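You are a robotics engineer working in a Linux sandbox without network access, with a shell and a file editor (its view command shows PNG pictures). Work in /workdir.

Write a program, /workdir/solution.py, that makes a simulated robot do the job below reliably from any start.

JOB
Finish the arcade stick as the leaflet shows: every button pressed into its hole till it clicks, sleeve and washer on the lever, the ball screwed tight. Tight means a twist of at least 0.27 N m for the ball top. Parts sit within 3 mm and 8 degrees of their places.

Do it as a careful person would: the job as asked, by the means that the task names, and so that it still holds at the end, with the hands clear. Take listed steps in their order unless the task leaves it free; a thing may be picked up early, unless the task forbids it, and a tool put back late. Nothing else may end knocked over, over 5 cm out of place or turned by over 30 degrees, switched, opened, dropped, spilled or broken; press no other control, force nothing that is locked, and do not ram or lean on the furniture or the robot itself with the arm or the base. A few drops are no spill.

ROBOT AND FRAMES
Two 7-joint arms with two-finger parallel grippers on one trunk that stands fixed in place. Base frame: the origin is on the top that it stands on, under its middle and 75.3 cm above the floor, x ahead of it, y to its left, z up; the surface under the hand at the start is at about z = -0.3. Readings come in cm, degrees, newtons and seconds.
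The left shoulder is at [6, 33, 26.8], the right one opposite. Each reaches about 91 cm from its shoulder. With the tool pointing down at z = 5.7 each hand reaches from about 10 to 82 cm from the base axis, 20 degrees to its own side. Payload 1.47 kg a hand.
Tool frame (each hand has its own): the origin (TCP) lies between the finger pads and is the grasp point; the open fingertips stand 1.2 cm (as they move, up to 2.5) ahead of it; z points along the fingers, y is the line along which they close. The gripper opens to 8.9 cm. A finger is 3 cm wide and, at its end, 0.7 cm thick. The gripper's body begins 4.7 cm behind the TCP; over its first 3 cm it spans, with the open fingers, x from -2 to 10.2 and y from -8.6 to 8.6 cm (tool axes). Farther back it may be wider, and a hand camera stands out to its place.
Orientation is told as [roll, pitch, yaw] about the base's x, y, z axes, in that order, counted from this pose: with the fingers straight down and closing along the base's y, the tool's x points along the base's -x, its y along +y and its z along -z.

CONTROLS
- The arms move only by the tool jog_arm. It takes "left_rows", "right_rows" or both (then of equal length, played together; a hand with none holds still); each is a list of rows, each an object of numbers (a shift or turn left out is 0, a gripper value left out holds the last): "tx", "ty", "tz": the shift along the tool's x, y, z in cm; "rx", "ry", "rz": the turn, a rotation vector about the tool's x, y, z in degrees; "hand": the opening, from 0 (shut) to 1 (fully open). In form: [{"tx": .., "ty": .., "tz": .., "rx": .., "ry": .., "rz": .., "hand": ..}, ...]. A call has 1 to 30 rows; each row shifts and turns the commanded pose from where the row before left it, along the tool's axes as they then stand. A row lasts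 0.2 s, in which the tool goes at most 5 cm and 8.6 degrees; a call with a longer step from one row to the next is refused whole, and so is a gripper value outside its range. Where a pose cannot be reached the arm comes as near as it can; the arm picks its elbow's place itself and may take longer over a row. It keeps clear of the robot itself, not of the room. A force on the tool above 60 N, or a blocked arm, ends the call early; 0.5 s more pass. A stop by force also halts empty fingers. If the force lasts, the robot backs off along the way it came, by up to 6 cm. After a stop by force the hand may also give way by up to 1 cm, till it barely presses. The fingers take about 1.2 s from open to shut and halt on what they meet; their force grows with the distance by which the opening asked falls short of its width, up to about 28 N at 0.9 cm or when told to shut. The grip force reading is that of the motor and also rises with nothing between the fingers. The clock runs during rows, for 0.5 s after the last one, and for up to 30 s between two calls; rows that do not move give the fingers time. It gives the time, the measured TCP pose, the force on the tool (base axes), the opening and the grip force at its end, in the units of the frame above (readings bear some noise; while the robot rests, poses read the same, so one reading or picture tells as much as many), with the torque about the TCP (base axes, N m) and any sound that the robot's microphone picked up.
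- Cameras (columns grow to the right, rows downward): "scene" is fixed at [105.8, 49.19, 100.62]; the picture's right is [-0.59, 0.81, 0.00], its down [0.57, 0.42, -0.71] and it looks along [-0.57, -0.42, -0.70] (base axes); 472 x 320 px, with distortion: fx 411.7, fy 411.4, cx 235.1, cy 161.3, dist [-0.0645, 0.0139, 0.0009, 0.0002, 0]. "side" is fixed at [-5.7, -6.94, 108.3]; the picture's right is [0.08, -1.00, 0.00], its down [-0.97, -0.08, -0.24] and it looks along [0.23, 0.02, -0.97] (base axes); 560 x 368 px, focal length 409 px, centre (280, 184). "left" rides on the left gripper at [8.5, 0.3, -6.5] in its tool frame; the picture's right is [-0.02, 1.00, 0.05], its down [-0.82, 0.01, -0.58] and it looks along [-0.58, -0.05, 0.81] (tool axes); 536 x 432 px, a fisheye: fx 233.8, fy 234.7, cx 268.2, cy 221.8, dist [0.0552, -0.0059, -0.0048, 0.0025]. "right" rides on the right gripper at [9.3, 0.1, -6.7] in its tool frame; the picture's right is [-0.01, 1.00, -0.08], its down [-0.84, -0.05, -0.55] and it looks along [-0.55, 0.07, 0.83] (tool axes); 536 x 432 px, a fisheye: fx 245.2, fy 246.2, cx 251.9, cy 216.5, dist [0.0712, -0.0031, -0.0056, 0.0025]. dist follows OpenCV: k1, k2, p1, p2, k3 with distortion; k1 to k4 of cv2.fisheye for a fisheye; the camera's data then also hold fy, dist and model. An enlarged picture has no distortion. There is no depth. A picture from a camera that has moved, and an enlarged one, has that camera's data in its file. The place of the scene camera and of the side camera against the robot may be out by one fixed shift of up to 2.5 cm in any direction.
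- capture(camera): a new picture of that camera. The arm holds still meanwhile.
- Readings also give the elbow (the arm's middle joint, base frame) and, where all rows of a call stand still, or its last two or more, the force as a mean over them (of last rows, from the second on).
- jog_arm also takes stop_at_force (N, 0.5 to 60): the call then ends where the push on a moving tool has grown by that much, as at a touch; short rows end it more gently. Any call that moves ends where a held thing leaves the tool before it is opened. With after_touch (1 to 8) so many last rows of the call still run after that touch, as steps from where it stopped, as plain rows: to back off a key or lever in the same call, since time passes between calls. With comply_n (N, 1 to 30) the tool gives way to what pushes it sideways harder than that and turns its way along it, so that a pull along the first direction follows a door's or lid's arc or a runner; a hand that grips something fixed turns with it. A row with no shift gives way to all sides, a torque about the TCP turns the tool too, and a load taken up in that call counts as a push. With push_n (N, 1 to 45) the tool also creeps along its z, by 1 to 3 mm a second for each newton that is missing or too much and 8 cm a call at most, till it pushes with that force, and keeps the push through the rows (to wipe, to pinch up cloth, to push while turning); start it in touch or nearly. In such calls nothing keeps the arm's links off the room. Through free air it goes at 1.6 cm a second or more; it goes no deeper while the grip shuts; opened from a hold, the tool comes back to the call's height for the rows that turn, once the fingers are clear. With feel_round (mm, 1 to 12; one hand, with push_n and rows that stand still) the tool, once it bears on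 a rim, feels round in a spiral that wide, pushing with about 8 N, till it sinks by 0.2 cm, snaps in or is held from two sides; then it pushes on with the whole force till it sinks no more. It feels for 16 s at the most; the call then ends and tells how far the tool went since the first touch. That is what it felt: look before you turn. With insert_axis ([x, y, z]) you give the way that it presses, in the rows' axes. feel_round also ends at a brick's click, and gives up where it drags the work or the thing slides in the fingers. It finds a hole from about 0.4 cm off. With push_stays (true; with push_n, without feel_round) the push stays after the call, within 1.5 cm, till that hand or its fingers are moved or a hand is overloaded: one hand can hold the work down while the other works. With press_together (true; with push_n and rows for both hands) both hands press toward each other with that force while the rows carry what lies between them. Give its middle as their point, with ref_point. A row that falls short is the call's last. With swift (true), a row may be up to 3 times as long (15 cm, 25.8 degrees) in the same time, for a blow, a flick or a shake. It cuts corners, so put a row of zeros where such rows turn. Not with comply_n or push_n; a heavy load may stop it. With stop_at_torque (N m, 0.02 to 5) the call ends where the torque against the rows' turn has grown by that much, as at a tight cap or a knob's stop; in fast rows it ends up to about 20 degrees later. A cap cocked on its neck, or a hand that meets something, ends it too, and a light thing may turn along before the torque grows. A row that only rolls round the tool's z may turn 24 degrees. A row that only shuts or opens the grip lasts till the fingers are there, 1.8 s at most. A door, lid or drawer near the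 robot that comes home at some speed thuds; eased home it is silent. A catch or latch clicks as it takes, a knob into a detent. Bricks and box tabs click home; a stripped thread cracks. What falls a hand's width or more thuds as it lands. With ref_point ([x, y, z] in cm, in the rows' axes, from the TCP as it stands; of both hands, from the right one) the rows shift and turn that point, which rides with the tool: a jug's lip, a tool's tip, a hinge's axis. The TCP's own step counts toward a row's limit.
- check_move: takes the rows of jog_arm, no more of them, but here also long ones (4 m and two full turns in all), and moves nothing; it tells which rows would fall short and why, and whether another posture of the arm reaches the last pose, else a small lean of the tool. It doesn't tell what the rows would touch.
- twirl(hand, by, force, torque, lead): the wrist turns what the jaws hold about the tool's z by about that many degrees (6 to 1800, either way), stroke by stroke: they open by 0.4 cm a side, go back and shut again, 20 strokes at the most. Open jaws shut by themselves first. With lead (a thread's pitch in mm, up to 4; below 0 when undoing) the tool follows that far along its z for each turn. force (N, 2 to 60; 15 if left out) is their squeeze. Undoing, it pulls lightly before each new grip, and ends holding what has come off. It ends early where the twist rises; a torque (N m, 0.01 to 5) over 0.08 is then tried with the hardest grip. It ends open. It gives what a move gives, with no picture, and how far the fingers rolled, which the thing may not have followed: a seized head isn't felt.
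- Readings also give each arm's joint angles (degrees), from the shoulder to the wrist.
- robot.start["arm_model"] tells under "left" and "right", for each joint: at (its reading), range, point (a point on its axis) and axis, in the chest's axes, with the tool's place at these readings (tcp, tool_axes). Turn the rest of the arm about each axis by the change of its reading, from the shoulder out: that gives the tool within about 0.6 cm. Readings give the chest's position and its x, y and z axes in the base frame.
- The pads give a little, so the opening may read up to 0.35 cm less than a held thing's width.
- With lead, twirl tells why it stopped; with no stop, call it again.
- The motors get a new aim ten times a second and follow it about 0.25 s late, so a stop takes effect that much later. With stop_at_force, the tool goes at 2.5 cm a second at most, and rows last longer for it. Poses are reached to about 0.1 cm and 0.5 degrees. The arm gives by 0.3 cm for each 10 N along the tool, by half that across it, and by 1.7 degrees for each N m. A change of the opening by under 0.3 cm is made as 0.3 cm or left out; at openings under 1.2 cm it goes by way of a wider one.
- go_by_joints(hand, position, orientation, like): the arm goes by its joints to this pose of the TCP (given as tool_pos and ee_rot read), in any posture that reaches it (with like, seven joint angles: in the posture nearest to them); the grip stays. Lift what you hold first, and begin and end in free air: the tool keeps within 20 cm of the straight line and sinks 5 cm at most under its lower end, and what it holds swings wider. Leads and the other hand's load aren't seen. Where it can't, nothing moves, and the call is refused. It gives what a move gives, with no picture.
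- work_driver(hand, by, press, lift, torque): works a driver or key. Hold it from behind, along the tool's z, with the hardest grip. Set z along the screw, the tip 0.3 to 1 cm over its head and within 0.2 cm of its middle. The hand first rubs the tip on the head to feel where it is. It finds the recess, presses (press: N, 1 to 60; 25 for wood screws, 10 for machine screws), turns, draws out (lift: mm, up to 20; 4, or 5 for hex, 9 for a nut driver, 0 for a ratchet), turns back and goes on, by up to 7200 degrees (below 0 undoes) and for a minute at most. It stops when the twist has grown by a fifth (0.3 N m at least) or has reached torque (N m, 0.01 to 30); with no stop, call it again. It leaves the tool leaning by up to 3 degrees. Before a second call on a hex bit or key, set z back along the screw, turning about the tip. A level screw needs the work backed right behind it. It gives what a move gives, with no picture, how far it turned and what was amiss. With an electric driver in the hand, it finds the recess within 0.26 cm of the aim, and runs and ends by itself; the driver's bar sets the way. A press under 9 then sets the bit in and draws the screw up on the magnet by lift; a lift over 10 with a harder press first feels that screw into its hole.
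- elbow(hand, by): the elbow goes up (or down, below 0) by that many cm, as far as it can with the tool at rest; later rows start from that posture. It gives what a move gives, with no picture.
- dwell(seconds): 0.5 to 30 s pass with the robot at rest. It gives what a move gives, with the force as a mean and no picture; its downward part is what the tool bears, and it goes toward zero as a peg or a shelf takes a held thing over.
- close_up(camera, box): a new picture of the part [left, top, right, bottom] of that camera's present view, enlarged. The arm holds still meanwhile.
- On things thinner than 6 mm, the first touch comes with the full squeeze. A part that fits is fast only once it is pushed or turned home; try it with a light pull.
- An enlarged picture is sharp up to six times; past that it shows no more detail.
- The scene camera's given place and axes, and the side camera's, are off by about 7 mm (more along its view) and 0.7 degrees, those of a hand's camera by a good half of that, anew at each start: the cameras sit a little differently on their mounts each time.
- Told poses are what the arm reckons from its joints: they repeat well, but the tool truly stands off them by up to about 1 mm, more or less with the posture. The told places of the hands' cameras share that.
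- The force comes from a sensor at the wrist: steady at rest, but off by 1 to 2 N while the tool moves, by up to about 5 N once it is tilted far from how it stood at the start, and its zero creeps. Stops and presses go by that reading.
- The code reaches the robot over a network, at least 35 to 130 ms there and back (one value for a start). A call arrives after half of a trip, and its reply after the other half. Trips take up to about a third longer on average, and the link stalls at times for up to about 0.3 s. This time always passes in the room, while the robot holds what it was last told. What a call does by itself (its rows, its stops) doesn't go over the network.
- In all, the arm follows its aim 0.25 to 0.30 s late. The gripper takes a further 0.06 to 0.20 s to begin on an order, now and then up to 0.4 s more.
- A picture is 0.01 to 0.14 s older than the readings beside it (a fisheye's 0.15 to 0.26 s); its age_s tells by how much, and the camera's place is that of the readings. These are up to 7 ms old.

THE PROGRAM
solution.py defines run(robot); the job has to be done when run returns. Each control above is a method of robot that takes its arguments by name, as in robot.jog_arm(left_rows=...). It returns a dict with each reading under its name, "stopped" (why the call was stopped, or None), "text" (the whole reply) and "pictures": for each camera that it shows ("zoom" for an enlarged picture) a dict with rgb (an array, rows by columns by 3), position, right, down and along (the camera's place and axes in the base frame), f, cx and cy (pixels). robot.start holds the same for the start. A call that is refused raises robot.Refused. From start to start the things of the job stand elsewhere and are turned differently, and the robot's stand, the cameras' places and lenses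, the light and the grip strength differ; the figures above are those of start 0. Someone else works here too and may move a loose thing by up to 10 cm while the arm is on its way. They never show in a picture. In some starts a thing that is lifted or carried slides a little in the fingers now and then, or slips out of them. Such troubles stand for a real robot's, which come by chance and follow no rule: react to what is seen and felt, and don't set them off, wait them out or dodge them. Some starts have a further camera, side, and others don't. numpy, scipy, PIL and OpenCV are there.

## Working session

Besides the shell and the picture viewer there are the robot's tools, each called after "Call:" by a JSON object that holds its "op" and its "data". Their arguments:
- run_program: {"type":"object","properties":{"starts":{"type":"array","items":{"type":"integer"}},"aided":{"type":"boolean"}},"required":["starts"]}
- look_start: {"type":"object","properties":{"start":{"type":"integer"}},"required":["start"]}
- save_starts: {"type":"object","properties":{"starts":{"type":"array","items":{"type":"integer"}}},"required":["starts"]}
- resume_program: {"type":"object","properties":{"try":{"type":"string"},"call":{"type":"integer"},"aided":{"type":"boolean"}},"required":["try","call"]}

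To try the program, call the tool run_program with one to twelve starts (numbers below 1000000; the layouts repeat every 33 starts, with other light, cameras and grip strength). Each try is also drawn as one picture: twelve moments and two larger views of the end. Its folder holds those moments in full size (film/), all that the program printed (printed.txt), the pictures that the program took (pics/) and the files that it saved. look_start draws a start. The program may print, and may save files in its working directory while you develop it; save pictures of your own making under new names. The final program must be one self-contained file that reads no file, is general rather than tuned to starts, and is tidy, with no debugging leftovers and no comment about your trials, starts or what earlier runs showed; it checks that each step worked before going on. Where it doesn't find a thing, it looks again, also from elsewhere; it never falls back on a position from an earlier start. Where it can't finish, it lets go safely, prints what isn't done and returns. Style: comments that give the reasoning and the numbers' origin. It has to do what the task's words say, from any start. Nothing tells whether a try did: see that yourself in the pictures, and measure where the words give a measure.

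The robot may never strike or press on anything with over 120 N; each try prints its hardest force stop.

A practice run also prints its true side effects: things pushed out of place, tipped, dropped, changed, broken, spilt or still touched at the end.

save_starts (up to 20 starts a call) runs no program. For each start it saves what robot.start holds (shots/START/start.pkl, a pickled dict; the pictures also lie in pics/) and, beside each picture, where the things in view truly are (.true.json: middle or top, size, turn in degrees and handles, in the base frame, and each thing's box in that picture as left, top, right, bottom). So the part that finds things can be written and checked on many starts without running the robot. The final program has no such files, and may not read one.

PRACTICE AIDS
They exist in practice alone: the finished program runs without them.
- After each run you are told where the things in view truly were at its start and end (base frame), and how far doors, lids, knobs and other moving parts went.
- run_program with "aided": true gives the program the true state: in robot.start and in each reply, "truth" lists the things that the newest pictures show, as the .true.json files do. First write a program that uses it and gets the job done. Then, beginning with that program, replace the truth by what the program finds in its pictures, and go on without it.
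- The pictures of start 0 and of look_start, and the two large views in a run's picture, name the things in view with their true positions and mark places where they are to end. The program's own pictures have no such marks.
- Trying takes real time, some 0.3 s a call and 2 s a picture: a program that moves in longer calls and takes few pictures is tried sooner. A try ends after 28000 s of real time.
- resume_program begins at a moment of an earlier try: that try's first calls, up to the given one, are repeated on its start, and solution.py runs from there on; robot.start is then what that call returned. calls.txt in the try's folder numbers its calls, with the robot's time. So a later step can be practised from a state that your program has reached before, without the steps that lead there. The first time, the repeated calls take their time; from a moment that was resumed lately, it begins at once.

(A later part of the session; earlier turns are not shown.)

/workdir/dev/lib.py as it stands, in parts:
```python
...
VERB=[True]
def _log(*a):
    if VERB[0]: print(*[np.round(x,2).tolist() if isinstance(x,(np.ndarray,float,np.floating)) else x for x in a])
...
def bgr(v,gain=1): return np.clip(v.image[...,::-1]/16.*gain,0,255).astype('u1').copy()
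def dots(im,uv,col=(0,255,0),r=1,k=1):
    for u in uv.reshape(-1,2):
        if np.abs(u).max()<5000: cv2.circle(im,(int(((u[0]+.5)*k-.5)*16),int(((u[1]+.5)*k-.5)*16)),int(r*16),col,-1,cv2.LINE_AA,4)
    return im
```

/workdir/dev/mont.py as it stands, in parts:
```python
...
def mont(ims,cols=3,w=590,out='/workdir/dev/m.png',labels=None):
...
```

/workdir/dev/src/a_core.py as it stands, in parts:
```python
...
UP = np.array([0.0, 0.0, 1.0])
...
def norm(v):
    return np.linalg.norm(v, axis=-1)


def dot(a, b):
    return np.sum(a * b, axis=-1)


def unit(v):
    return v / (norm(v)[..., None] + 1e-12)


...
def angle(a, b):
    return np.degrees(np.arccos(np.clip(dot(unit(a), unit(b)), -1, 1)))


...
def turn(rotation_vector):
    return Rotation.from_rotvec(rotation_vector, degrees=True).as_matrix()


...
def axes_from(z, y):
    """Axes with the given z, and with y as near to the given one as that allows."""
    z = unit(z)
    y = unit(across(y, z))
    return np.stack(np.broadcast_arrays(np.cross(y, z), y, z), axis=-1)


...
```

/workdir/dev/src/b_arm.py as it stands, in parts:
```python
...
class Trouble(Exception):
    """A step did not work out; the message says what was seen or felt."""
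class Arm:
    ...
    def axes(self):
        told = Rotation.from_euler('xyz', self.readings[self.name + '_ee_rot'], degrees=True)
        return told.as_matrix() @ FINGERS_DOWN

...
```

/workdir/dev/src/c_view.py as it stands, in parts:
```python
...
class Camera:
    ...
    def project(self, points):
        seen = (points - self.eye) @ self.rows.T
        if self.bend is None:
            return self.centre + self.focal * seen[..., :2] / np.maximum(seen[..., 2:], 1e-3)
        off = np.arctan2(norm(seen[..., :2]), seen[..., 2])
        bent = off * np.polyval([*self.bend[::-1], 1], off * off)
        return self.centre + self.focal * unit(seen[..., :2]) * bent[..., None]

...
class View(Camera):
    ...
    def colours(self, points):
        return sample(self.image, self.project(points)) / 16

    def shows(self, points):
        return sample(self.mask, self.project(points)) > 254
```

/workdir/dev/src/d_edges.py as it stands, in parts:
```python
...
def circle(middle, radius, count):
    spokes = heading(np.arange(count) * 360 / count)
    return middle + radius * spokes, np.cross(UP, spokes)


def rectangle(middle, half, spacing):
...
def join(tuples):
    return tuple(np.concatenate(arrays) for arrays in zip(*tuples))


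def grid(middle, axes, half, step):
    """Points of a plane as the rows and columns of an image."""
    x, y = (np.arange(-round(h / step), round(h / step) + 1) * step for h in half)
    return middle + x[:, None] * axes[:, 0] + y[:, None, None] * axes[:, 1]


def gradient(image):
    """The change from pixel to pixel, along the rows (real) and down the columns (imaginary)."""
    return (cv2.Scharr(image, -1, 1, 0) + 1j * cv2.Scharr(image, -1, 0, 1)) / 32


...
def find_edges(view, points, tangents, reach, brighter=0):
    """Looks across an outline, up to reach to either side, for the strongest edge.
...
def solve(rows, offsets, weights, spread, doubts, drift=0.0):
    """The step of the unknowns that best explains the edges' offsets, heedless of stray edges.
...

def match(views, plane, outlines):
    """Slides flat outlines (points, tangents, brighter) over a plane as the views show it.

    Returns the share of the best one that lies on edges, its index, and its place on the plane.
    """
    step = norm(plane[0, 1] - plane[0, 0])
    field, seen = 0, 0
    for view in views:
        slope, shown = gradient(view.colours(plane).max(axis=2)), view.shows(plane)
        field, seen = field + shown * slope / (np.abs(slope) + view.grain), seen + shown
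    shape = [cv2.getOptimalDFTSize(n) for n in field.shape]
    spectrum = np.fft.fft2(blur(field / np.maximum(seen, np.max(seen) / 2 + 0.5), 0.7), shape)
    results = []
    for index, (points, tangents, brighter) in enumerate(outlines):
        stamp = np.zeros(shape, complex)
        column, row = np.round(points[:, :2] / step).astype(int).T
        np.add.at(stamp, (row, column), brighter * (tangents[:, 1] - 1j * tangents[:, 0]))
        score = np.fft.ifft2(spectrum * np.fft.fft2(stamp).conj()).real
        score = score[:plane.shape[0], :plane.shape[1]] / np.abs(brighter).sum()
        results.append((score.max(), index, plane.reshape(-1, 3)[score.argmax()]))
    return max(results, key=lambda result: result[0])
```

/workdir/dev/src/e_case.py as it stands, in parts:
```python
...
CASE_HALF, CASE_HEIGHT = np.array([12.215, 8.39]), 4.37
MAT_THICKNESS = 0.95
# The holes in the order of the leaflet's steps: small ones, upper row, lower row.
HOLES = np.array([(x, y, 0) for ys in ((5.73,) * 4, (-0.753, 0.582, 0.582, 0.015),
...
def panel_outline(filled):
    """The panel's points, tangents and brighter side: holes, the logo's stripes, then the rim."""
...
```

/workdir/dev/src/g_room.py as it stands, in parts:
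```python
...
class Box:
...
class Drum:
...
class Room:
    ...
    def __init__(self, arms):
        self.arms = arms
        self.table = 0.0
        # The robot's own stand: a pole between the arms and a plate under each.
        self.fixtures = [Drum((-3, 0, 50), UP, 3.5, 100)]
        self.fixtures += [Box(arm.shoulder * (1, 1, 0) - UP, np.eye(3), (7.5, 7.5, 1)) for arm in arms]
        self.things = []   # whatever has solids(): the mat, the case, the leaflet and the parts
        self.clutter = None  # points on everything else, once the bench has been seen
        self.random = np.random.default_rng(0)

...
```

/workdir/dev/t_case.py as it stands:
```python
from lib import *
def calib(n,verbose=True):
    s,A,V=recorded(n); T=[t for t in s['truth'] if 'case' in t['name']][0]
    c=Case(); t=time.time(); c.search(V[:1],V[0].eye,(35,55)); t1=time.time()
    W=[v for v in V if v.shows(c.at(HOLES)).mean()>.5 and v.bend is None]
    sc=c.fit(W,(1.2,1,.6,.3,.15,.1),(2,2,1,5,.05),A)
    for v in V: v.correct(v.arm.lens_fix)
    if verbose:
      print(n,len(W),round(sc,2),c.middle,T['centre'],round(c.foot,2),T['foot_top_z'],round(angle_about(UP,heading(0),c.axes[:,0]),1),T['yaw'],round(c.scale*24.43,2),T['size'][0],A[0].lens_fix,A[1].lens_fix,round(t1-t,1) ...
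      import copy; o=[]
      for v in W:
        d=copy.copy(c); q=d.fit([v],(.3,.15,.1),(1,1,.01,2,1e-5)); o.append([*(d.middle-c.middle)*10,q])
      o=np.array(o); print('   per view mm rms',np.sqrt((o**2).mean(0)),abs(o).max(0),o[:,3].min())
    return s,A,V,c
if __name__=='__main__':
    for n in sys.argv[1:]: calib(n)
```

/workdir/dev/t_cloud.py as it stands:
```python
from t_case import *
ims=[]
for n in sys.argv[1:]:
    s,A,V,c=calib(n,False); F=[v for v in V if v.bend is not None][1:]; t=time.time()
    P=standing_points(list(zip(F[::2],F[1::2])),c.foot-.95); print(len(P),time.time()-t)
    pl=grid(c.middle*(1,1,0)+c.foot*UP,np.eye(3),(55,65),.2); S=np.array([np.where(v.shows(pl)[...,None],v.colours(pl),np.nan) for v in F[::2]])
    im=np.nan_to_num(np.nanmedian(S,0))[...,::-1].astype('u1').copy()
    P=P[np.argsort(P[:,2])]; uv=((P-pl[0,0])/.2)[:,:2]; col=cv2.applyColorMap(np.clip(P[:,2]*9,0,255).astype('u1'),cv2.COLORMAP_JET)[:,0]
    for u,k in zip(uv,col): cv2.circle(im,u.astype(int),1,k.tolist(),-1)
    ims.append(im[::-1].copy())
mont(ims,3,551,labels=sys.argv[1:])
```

View /workdir/dev/m.png

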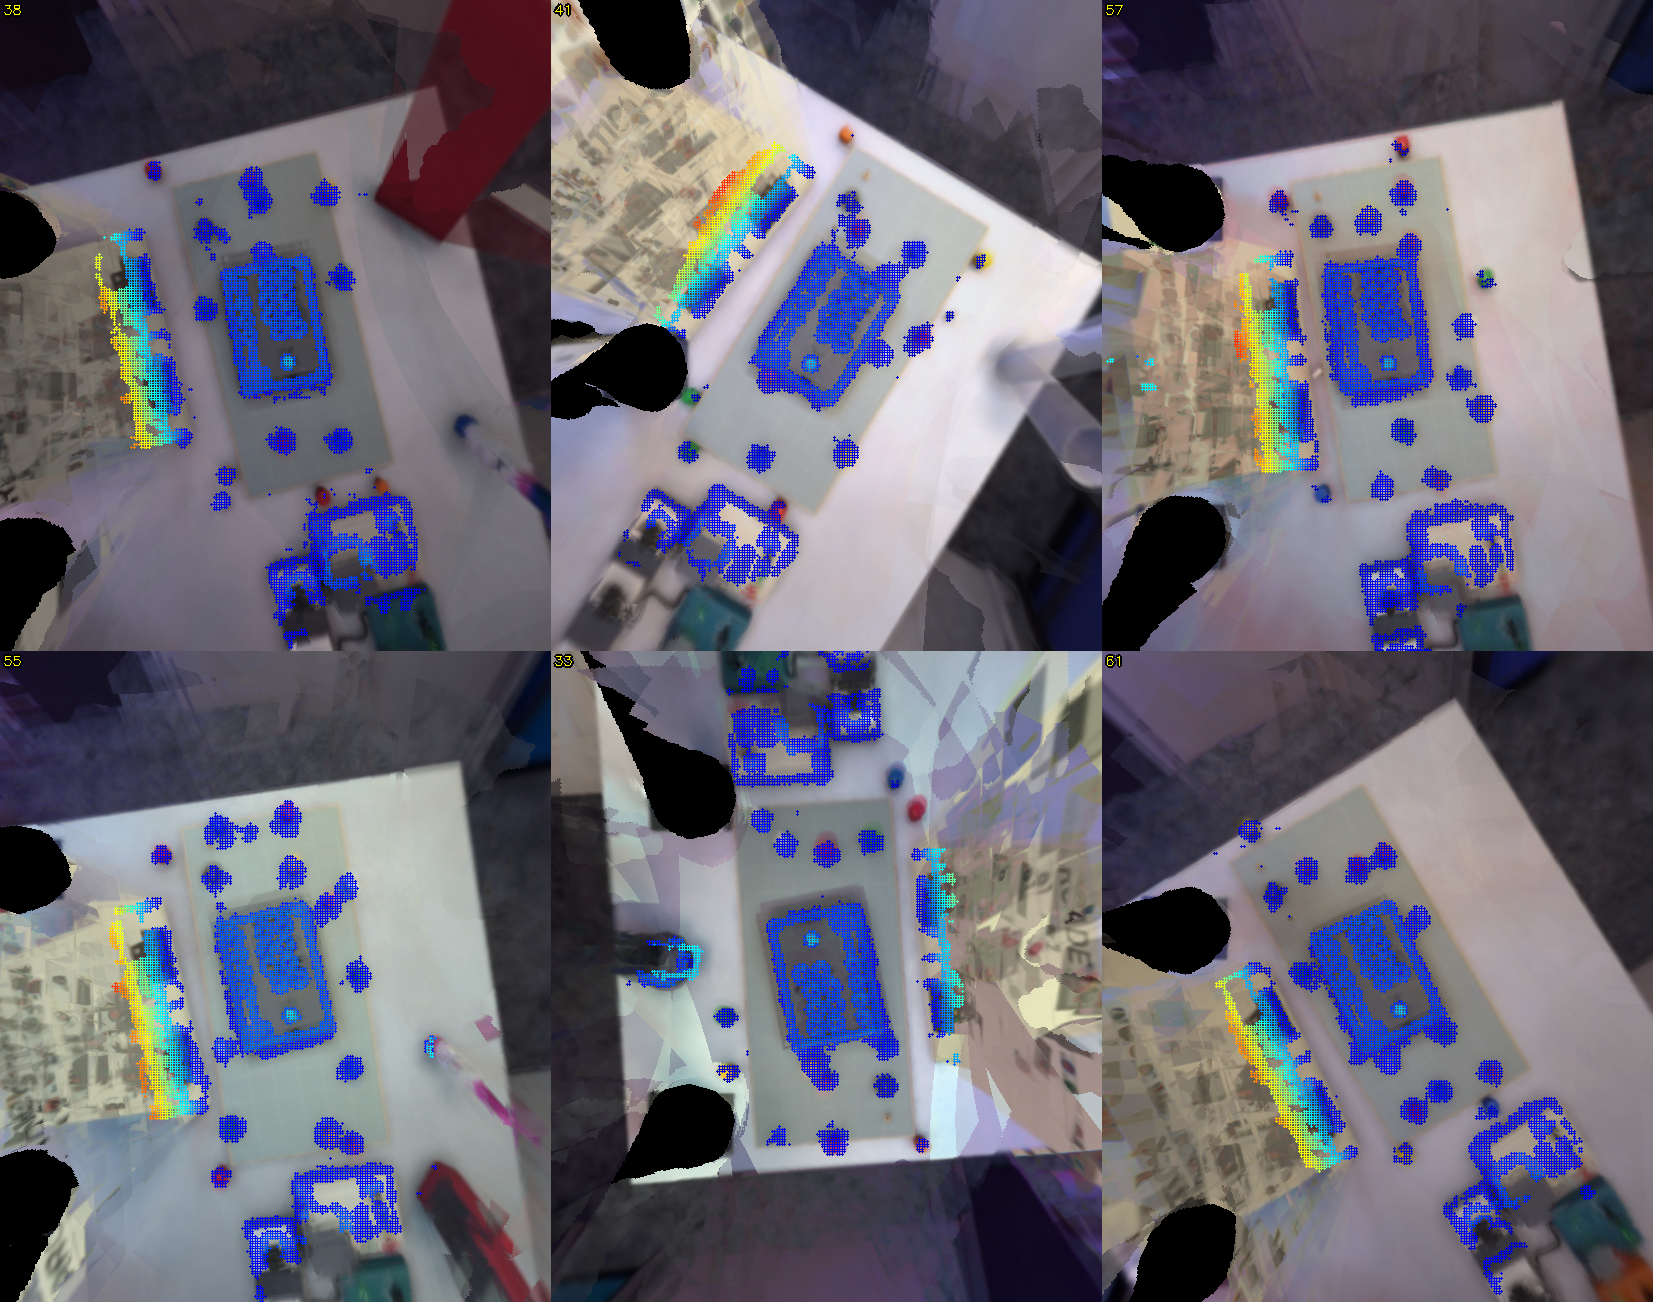

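```bash
cd /workdir/dev && cat > src/f_bench.py <<'E'
# ------------------------------------------------------------------------------------ the bench


def stereo(first, second):
    """Points in space from two views that differ by a shift.

    Both are redrawn so that each row is a plane through the two eyes and each column an angle
    within it.  A point then lies in the same row of both, the farther apart the nearer it is.
    """
    step, span = 1 / 220, 112  # about a fisheye's pixel, in radians; enough for things 16 cm away
    shift = second.eye - first.eye
    columns, rows = np.arange(-1.15 - span * step, 1.15, step), np.arange(-1.25, 1.25, step)
    within, about = np.meshgrid(columns, rows)
    rays = np.dstack([np.cos(within) * np.sin(about), np.cos(within) * np.cos(about), np.sin(within)])
    rays = rays @ axes_from(shift, -UP).T
    images = [view.colours(view.eye + rays) for view in (first, second)]
    matcher = cv2.StereoSGBM_create(0, span, 5, P1=200, P2=1200, disp12MaxDiff=1, uniquenessRatio=15,
                                    speckleWindowSize=30, speckleRange=2)
    apart = matcher.compute(*(image.astype(np.uint8) for image in images)) / 16 * step
    slope = gradient(images[0])
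    # Only an edge that crosses the rows tells its shift.
    good = (norm(slope.real) > np.maximum(first.grain, 0.5 * norm(slope.imag))) & (apart > 10 * step)
    ranges = norm(shift) * np.cos(within - apart)[good] / np.sin(apart[good])
    points = first.eye + ranges[:, None] * rays[good]
    return points[first.shows(points) & second.shows(points)]


def standing_points(pairs, table):
    """Points on whatever stands on the bench, each one seen by at least two pairs of views."""
    clouds = [stereo(*pair) for pair in pairs]
    clouds = [cloud[cloud[:, 2] > table + 2] for cloud in clouds]
    points = np.vstack(clouds)
    votes = sum(cKDTree(cloud).query(points, distance_upper_bound=0.6)[0] < 1 for cloud in clouds)
    return np.unique(np.round(points[votes >= 2] * 2), axis=0) / 2
E
python3 -W ignore t_cloud.py 38 41 57 55 33 61 | grep -v case
```

```text
30776 2.919548273086548
32152 2.725790023803711
33957 2.6771459579467773
36519 2.688908100128174
34753 2.5183374881744385
32933 2.6687395572662354
```

View /workdir/dev/m.png

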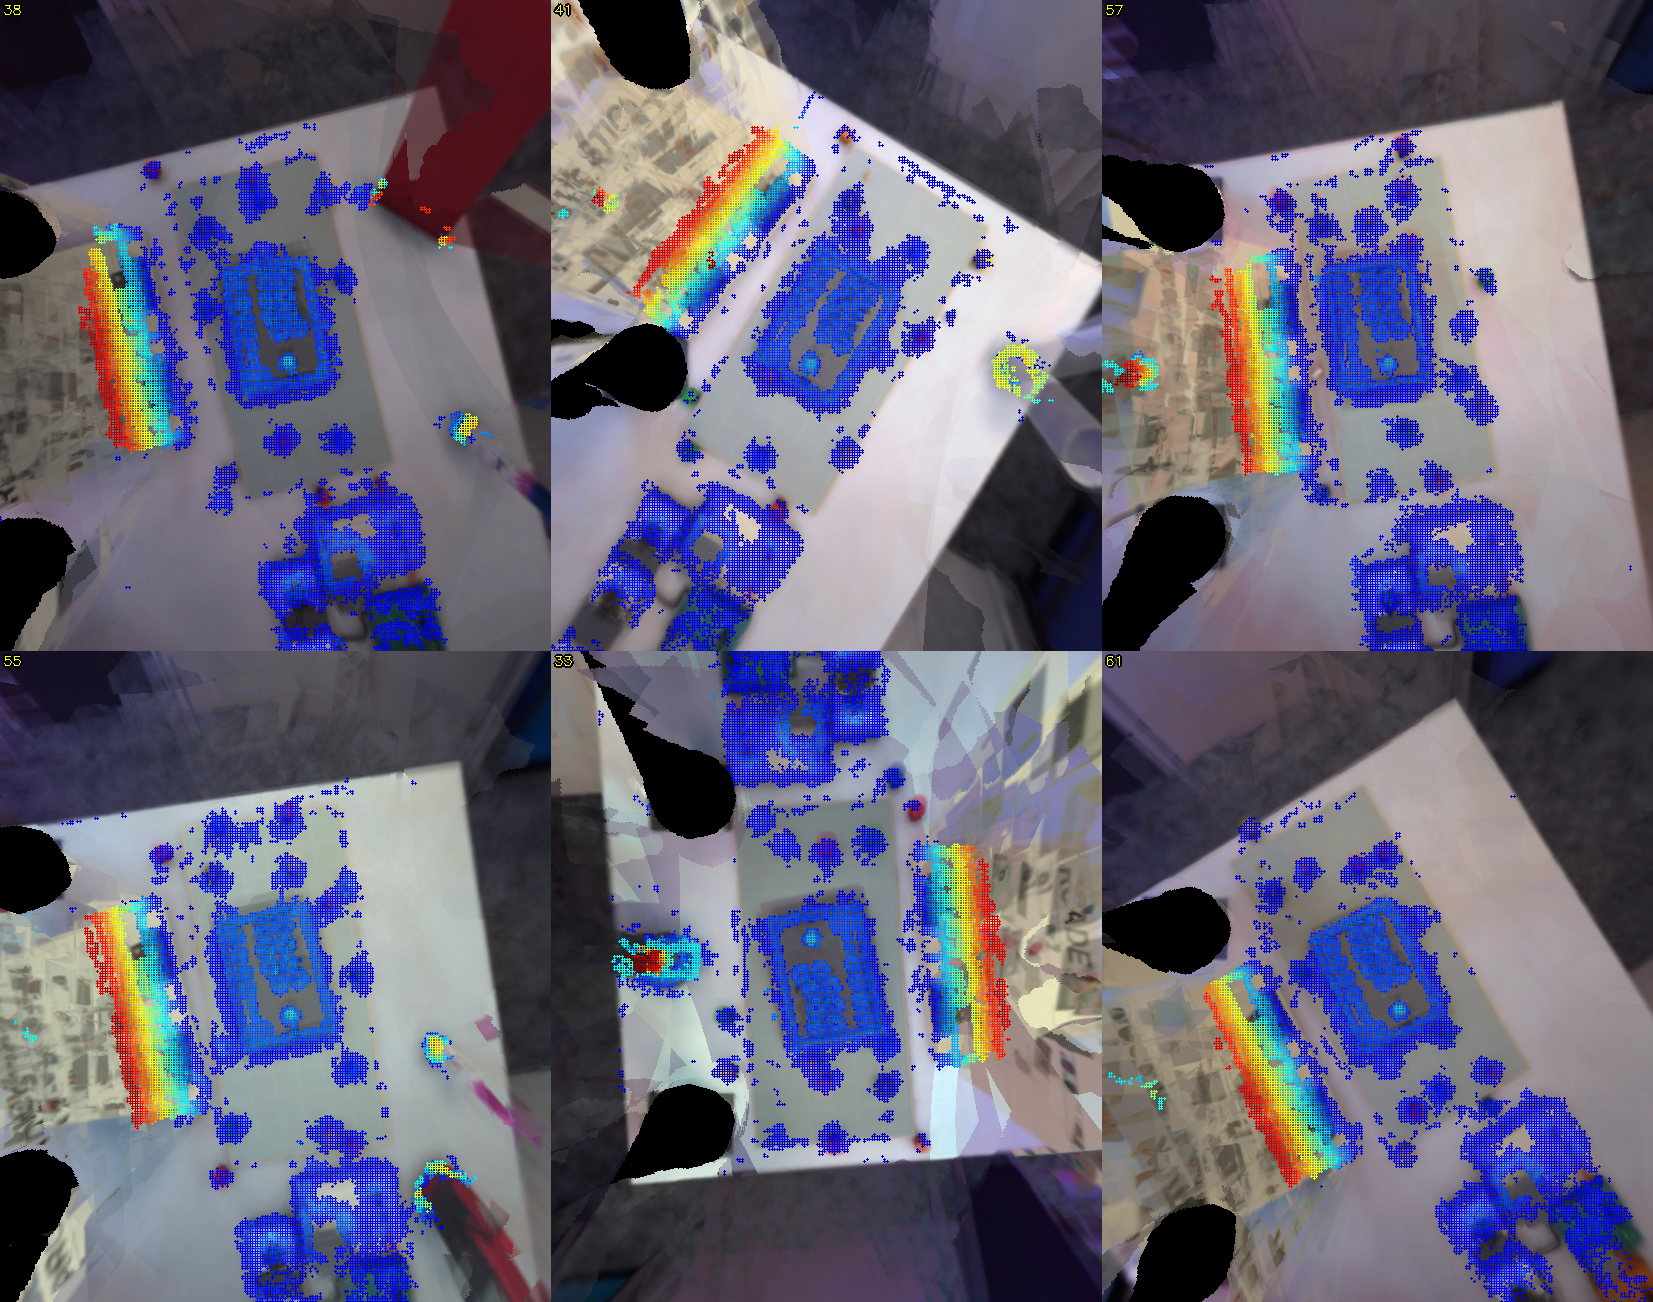

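```bash
cd /workdir/dev && python3 - <<'E'
p='src/f_bench.py'; s=open(p).read()
s=s[:s.index('def standing_points')]+'''def standing_points(pairs, table):
    """Points on whatever stands on the bench, on which several pairs of views agree."""
    clouds = [stereo(*pair) for pair in pairs]
    clouds = [cloud[cloud[:, 2] > table + 2] for cloud in clouds]
    points = np.vstack(clouds)
    votes = sum(cKDTree(cloud).query(points, distance_upper_bound=0.6)[0] < 1 for cloud in clouds)
    # Stray matches crowd just over the table, while few views reach up to the tall things.
    agreed = votes >= np.where(points[:, 2] > table + 8, 2, 3)
    return np.unique(np.round(points[agreed] * 2), axis=0) / 2


class Mat:
    """The mat under the case.  Its tan border is redder than its grey-green face."""
    HALF = np.array([32.4, 14.9])

    def __init__(self, views, case):
        points, tangents = rectangle(0, self.HALF * case.scale, 0.3)
        turns = turn(np.arange(0, 180, 1.0)[:, None] * UP)
        plane = grid(np.append(case.middle[:2], case.foot), np.eye(3), (48, 48), 0.4)
        score, best, self.middle = match(
            views, plane, [(points @ t.T, tangents @ t.T, np.ones(len(points))) for t in turns],
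            lambda colours: 400 * np.log((colours[..., 0] + 20) / (colours[..., 1] + 20)))
        self.axes, self.half = turns[best], self.HALF * case.scale
        _log('mat', score, self.middle, best)  #dev
        for reach in (1.2, 0.6, 0.3):
            points, tangents = rectangle(0, self.half, 1.0)
            spokes, tangents = points @ self.axes.T, tangents @ self.axes.T
            outward = np.cross(tangents, UP)
            equations = []
            for view in views:
                normals, offsets, weights = find_edges(view, self.middle + spokes, tangents, reach)
                rows = np.column_stack([normals[:, :2], np.radians(np.cross(spokes, normals)[:, 2]),
                                        np.abs(outward @ self.axes[:, :2]) * dot(outward, normals)[:, None]])
                far_side = dot(outward, self.middle + spokes - view.eye) > 0  # hides the mat's flank
                equations.append((rows, offsets, weights * far_side))
            step = solve(*join(equations), reach / 3, np.ones(5))
            self.middle, self.half = self.middle + np.append(step[:2], 0), self.half + step[3:]
            self.axes = turn(step[2] * UP) @ self.axes

    def solids(self):
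        return [Box(self.middle - UP, self.axes, np.append(self.half, 1))]

    def inset(self, points):
        """How far the points lie inside the mat's edge."""
        return np.min(self.half - np.abs((points - self.middle) @ self.axes[:, :2]), axis=-1)


class Leaflet:
    """The leaflet on its sloping stand; x runs to the reader's right, y up the page."""

    def __init__(self, cloud, table, random):
        tall = cloud[cloud[:, 2] > table + 8]  # over the case and the other low things
        if len(tall) < 300:
            raise Trouble('the leaflet is not in sight')
        a, b, c = tall[random.integers(len(tall), size=(3, 500))]
        normals = unit(np.cross(b - a, c - a))
        members = np.abs(tall @ normals.T - dot(a, normals)) < 0.5
        sloping = (np.abs(normals[:, 2]) > 0.2) & (np.abs(normals[:, 2]) < 0.9)
        page = tall[members[:, np.argmax(members.sum(axis=0) * sloping)]]
        for _ in range(3):
            middle = page.mean(axis=0)
            normal = np.linalg.svd(page - middle, full_matrices=False)[2][2]
            page = tall[np.abs((tall - middle) @ normal) < 0.7]
            page = page[cKDTree(page).query_ball_point(page, 5, return_length=True) > 60]
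        self.axes = axes_from(normal * np.sign(normal[2]), UP)
        # Half a cm is added for the bare margin, where there is little to match.
        low, high = np.percentile((page - middle) @ self.axes[:, :2], [0.1, 99.9], axis=0)
        low[1] = (table - middle[2]) / self.axes[2, 1]
        self.middle, self.half = middle + self.axes[:, :2] @ (low + high) / 2, (high - low) / 2 + 0.5

    def solids(self):
        """The board, and the narrower prop behind it."""
        return [Box(self.middle - depth * self.axes[:, 2], self.axes, np.append(self.half - less, depth))
                for less, depth in ((0, 0.7), (4, 7))]

    def find_plan(self, views):
        """Finds the drawing "from above", which shows the finished panel at about 0.4 of its size."""
        points, tangents, brighter = panel_outline(range(len(HOLES)))
        scales = np.arange(0.3, 0.5, 0.005)
        views = [view for view in views if angle(view.eye - self.middle, self.axes[:, 2]) < 60]
        score, best, self.plan_middle = match(
            views, grid(self.middle, self.axes, self.half, 0.08),
            [(scale * points, tangents, brighter) for scale in scales])
        self.plan_scale = scales[best]
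        _log('plan', score, self.plan_scale, (self.plan_middle - self.middle) @ self.axes, self.half)  #dev

    def on_plan(self, points):
        return self.plan_middle + self.plan_scale * points @ self.axes.T
'''
s=s.replace("np.maximum(first.grain, 0.5","np.maximum(1.3 * first.grain, 0.5")
open(p,'w').write(s)
p='src/d_edges.py'; s=open(p).read()
s=s.replace("def match(views, plane, outlines):","def match(views, plane, outlines, tone=lambda colours: colours.max(axis=-1)):").replace("gradient(view.colours(plane).max(axis=2))","gradient(tone(view.colours(plane)))")
s=s.replace("""    for view in views:
        slope, shown""","""    for view in (view for view in views if view.shows(plane[::8, ::8]).any()):
        slope, shown""").replace("    field, seen = 0, 0\n","    field, seen = np.zeros(plane.shape[:2]), 0\n")
open(p,'w').write(s)
E
cat > t_bench.py <<'E'
from t_case import *
ims=[]
for n in sys.argv[1:]:
    s,A,V,c=calib(n,False); F=[v for v in V if v.bend is not None][1:]; Z=[v for v in V if v.bend is None]
    P=standing_points(list(zip(F[::2],F[1::2])),c.foot-.95); t=time.time()
    m=Mat(V,c); print('mat',m.half,m.half/c.scale,c.scale,time.time()-t); t=time.time()
    L=Leaflet(P,c.foot-.95,np.random.default_rng(0)); L.find_plan(Z); print(time.time()-t,angle(L.axes[:,2],UP))
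    v=max(F,key=lambda v:v.shows(grid(L.middle,L.axes,L.half,2)).mean()+v.shows(grid(m.middle,m.axes,m.half,2)).mean()); im=bgr(v)
    dots(im,v.project(m.middle+rectangle(0,m.half,1)[0]@m.axes.T),r=.7); dots(im,v.project(L.middle+rectangle(0,L.half,1)[0]@L.axes.T),r=.7); ims.append(im)
    Q=L.on_plan(panel_outline([])[0]); v=max(Z,key=lambda v:v.shows(Q).mean()-angle(v.eye-Q[0],L.axes[:,2])/300); ims.append(dots(bgr(v),v.project(Q),r=.5))
mont(ims,4,450)
E
python3 t_bench.py 38 41 57 55 33 61 | grep -v case
```

```text
mat 0.62 [61.4, 14.8, 0.92] 104
mat [32.11 14.85] [33.14 15.32] 0.9690918841820466 1.0966689586639404
plan 0.81 0.41 [9.68, -10.48, -0.0] [22.52, 15.96]
1.1186270713806152 60.63273086462145
mat 0.6 [43.86, -25.49, 0.35] 59
mat [33.85 15.9 ] [33.22 15.61] 1.0188939808361555 1.078824758529663
plan 0.68 0.41 [9.52, -10.88, -0.0] [22.66, 16.05]
1.1932199001312256 60.37825510556265
mat 0.59 [48.57, 9.26, 0.16] 100
mat [32.47 15.17] [33.03 15.43] 0.9828867096426638 1.0565903186798096
plan 0.58 0.41 [10.08, -10.4, -0.0] [22.11, 16.15]
1.6231064796447754 59.69586597772158
mat 0.5 [59.48, 9.72, 1.06] 98
mat [34.06 15.9 ] [33.05 15.43] 1.0304211115631663 1.0905044078826904
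plan 0.8 0.41 [10.08, -10.48, -0.0] [22.08, 16.07]
1.3443412780761719 59.753713577102495
mat 0.56 [32.0, -2.28, 0.59] 94
mat [34.11 16.06] [33.24 15.66] 1.0261042589845475 1.033435344696045
plan 0.67 0.41 [10.0, -10.56, -0.0] [22.4, 16.08]
1.1648099422454834 60.13632731255108
mat 0.61 [44.95, 25.35, 0.56] 120
mat [33.08 15.32] [33.06 15.31] 1.0005551020160859 1.1457700729370117
plan 0.82 0.41 [10.08, -10.48, -0.0] [22.19, 16.06]
1.3831067085266113 59.73506236301293
```

View /workdir/dev/m.png

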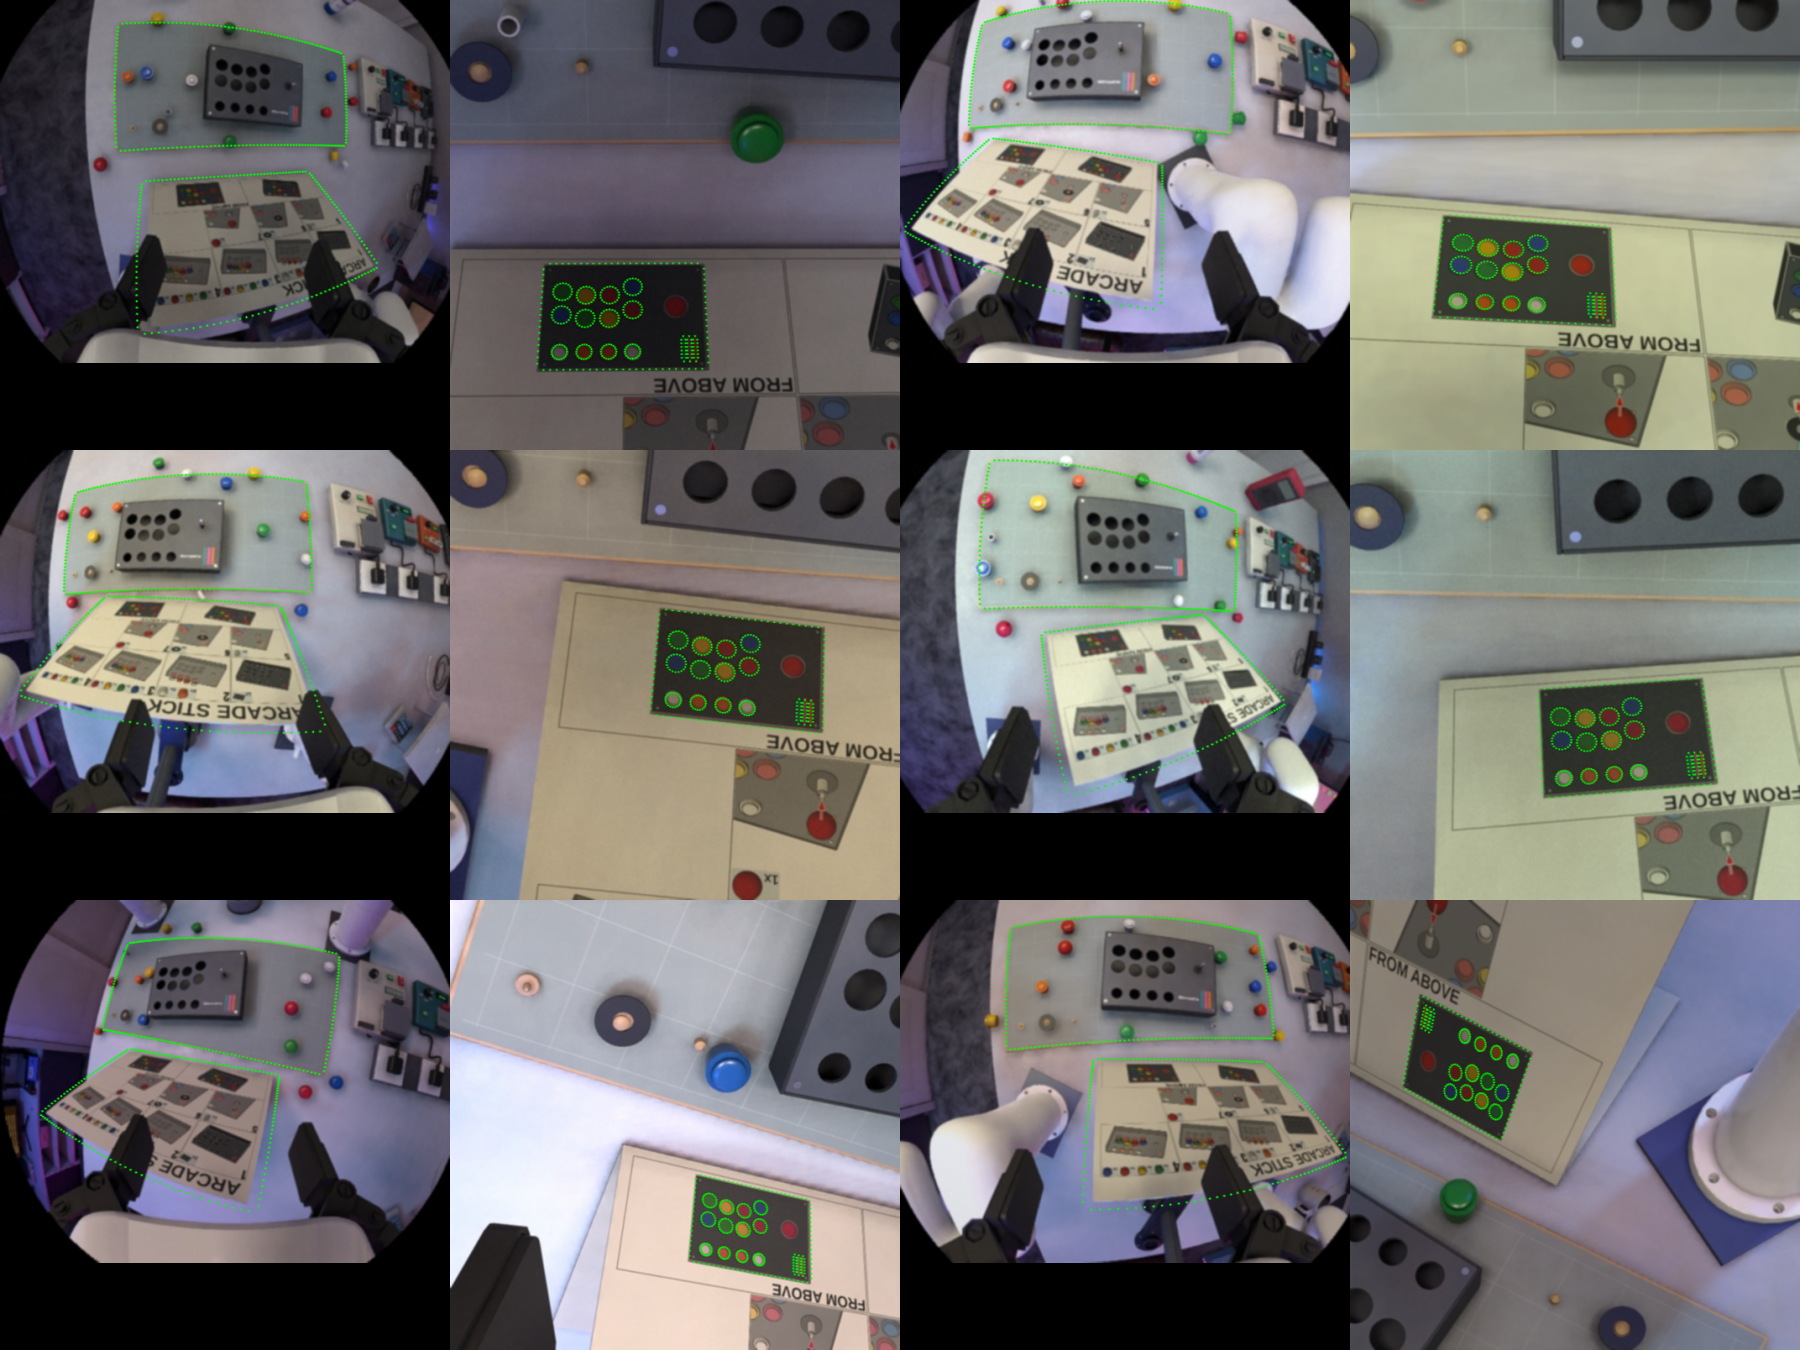

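```bash
cd /workdir/dev && python3 - <<'E'
p='src/f_bench.py'; s=open(p).read()
a=s.index("    HALF = np.array([32.4"); b=s.index("    def solids(self):\n        return [Box(self.middle - UP")
s=s[:a]+'''
    def __init__(self, views, case):
        self.half = MAT_HALF * case.scale
        points, tangents = rectangle(0, self.half - 0.2, 0.3)
        turns = turn(np.arange(0, 180, 0.5)[:, None] * UP)
        plane = grid(np.append(case.middle[:2], case.foot), np.eye(3), (48, 48), 0.3)
        score, best, self.middle = match(
            views, plane, [(points @ t.T, tangents @ t.T, np.ones(len(points))) for t in turns],
            lambda colours: 400 * np.log((colours[..., 0] + 20) / (colours[..., 1] + 20)))
        self.axes = turns[best]
        _log('mat', score, self.middle, best / 2)  #dev
        if score < 0.2:  # it scores about 0.6
            raise Trouble('the mat is not in sight')

'''+s[b:]
s=s.replace("        # Half a cm is added for the bare margin, where there is little to match.\n","").replace("[0.1, 99.9]","[0.2, 99.8]").replace("(high - low) / 2 + 0.5","(high - low) / 2")
open(p,'w').write(s)
p='src/e_case.py'; s=open(p).read()
s=s.replace("MAT_THICKNESS = 0.95\n","MAT_HALF, MAT_THICKNESS = np.array([33.2, 15.55]), 0.95\n")
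open(p,'w').write(s)
p='src/g_room.py'; s=open(p).read()
s=s.replace("(7.5, 7.5, 1)","(8.3, 8.3, 1)").replace("[Drum((-3, 0, 50), UP, 3.5, 100)]","[Drum((-3, 0, 50), UP, 3.5, 100), Drum((2, 0, 4), UP, 7, 10)]")
open(p,'w').write(s)
E
python3 - <<'E'
from t_case import *
VERB[0]=False; ims=[];lab=[]
for n in (38,41,57,55,61):
    s,A,V,c=calib(n,False)
    for t in s['truth']:
        if t['tilt']>10:
            p=np.array(t['centre']); Z=[v for v in V if v.bend is None and v.shows(p+circle(0,2,8)[0]).all()]
            for v in [Z[i] for i in np.linspace(0,len(Z)-1,4).astype(int)]:
                g=grid(p,axes_from(p-v.eye,-UP),(2.7,2.7),.03); ims.append(np.clip(v.colours(g)[...,::-1]*1.3,0,255).astype('u1').copy()); lab.append(f"{n} {t['tilt']} {len(Z)} {angle(v.eye-p,UP):.0f}")
mont(ims,8,200,labels=lab)
E
```

```text
(no output)
```

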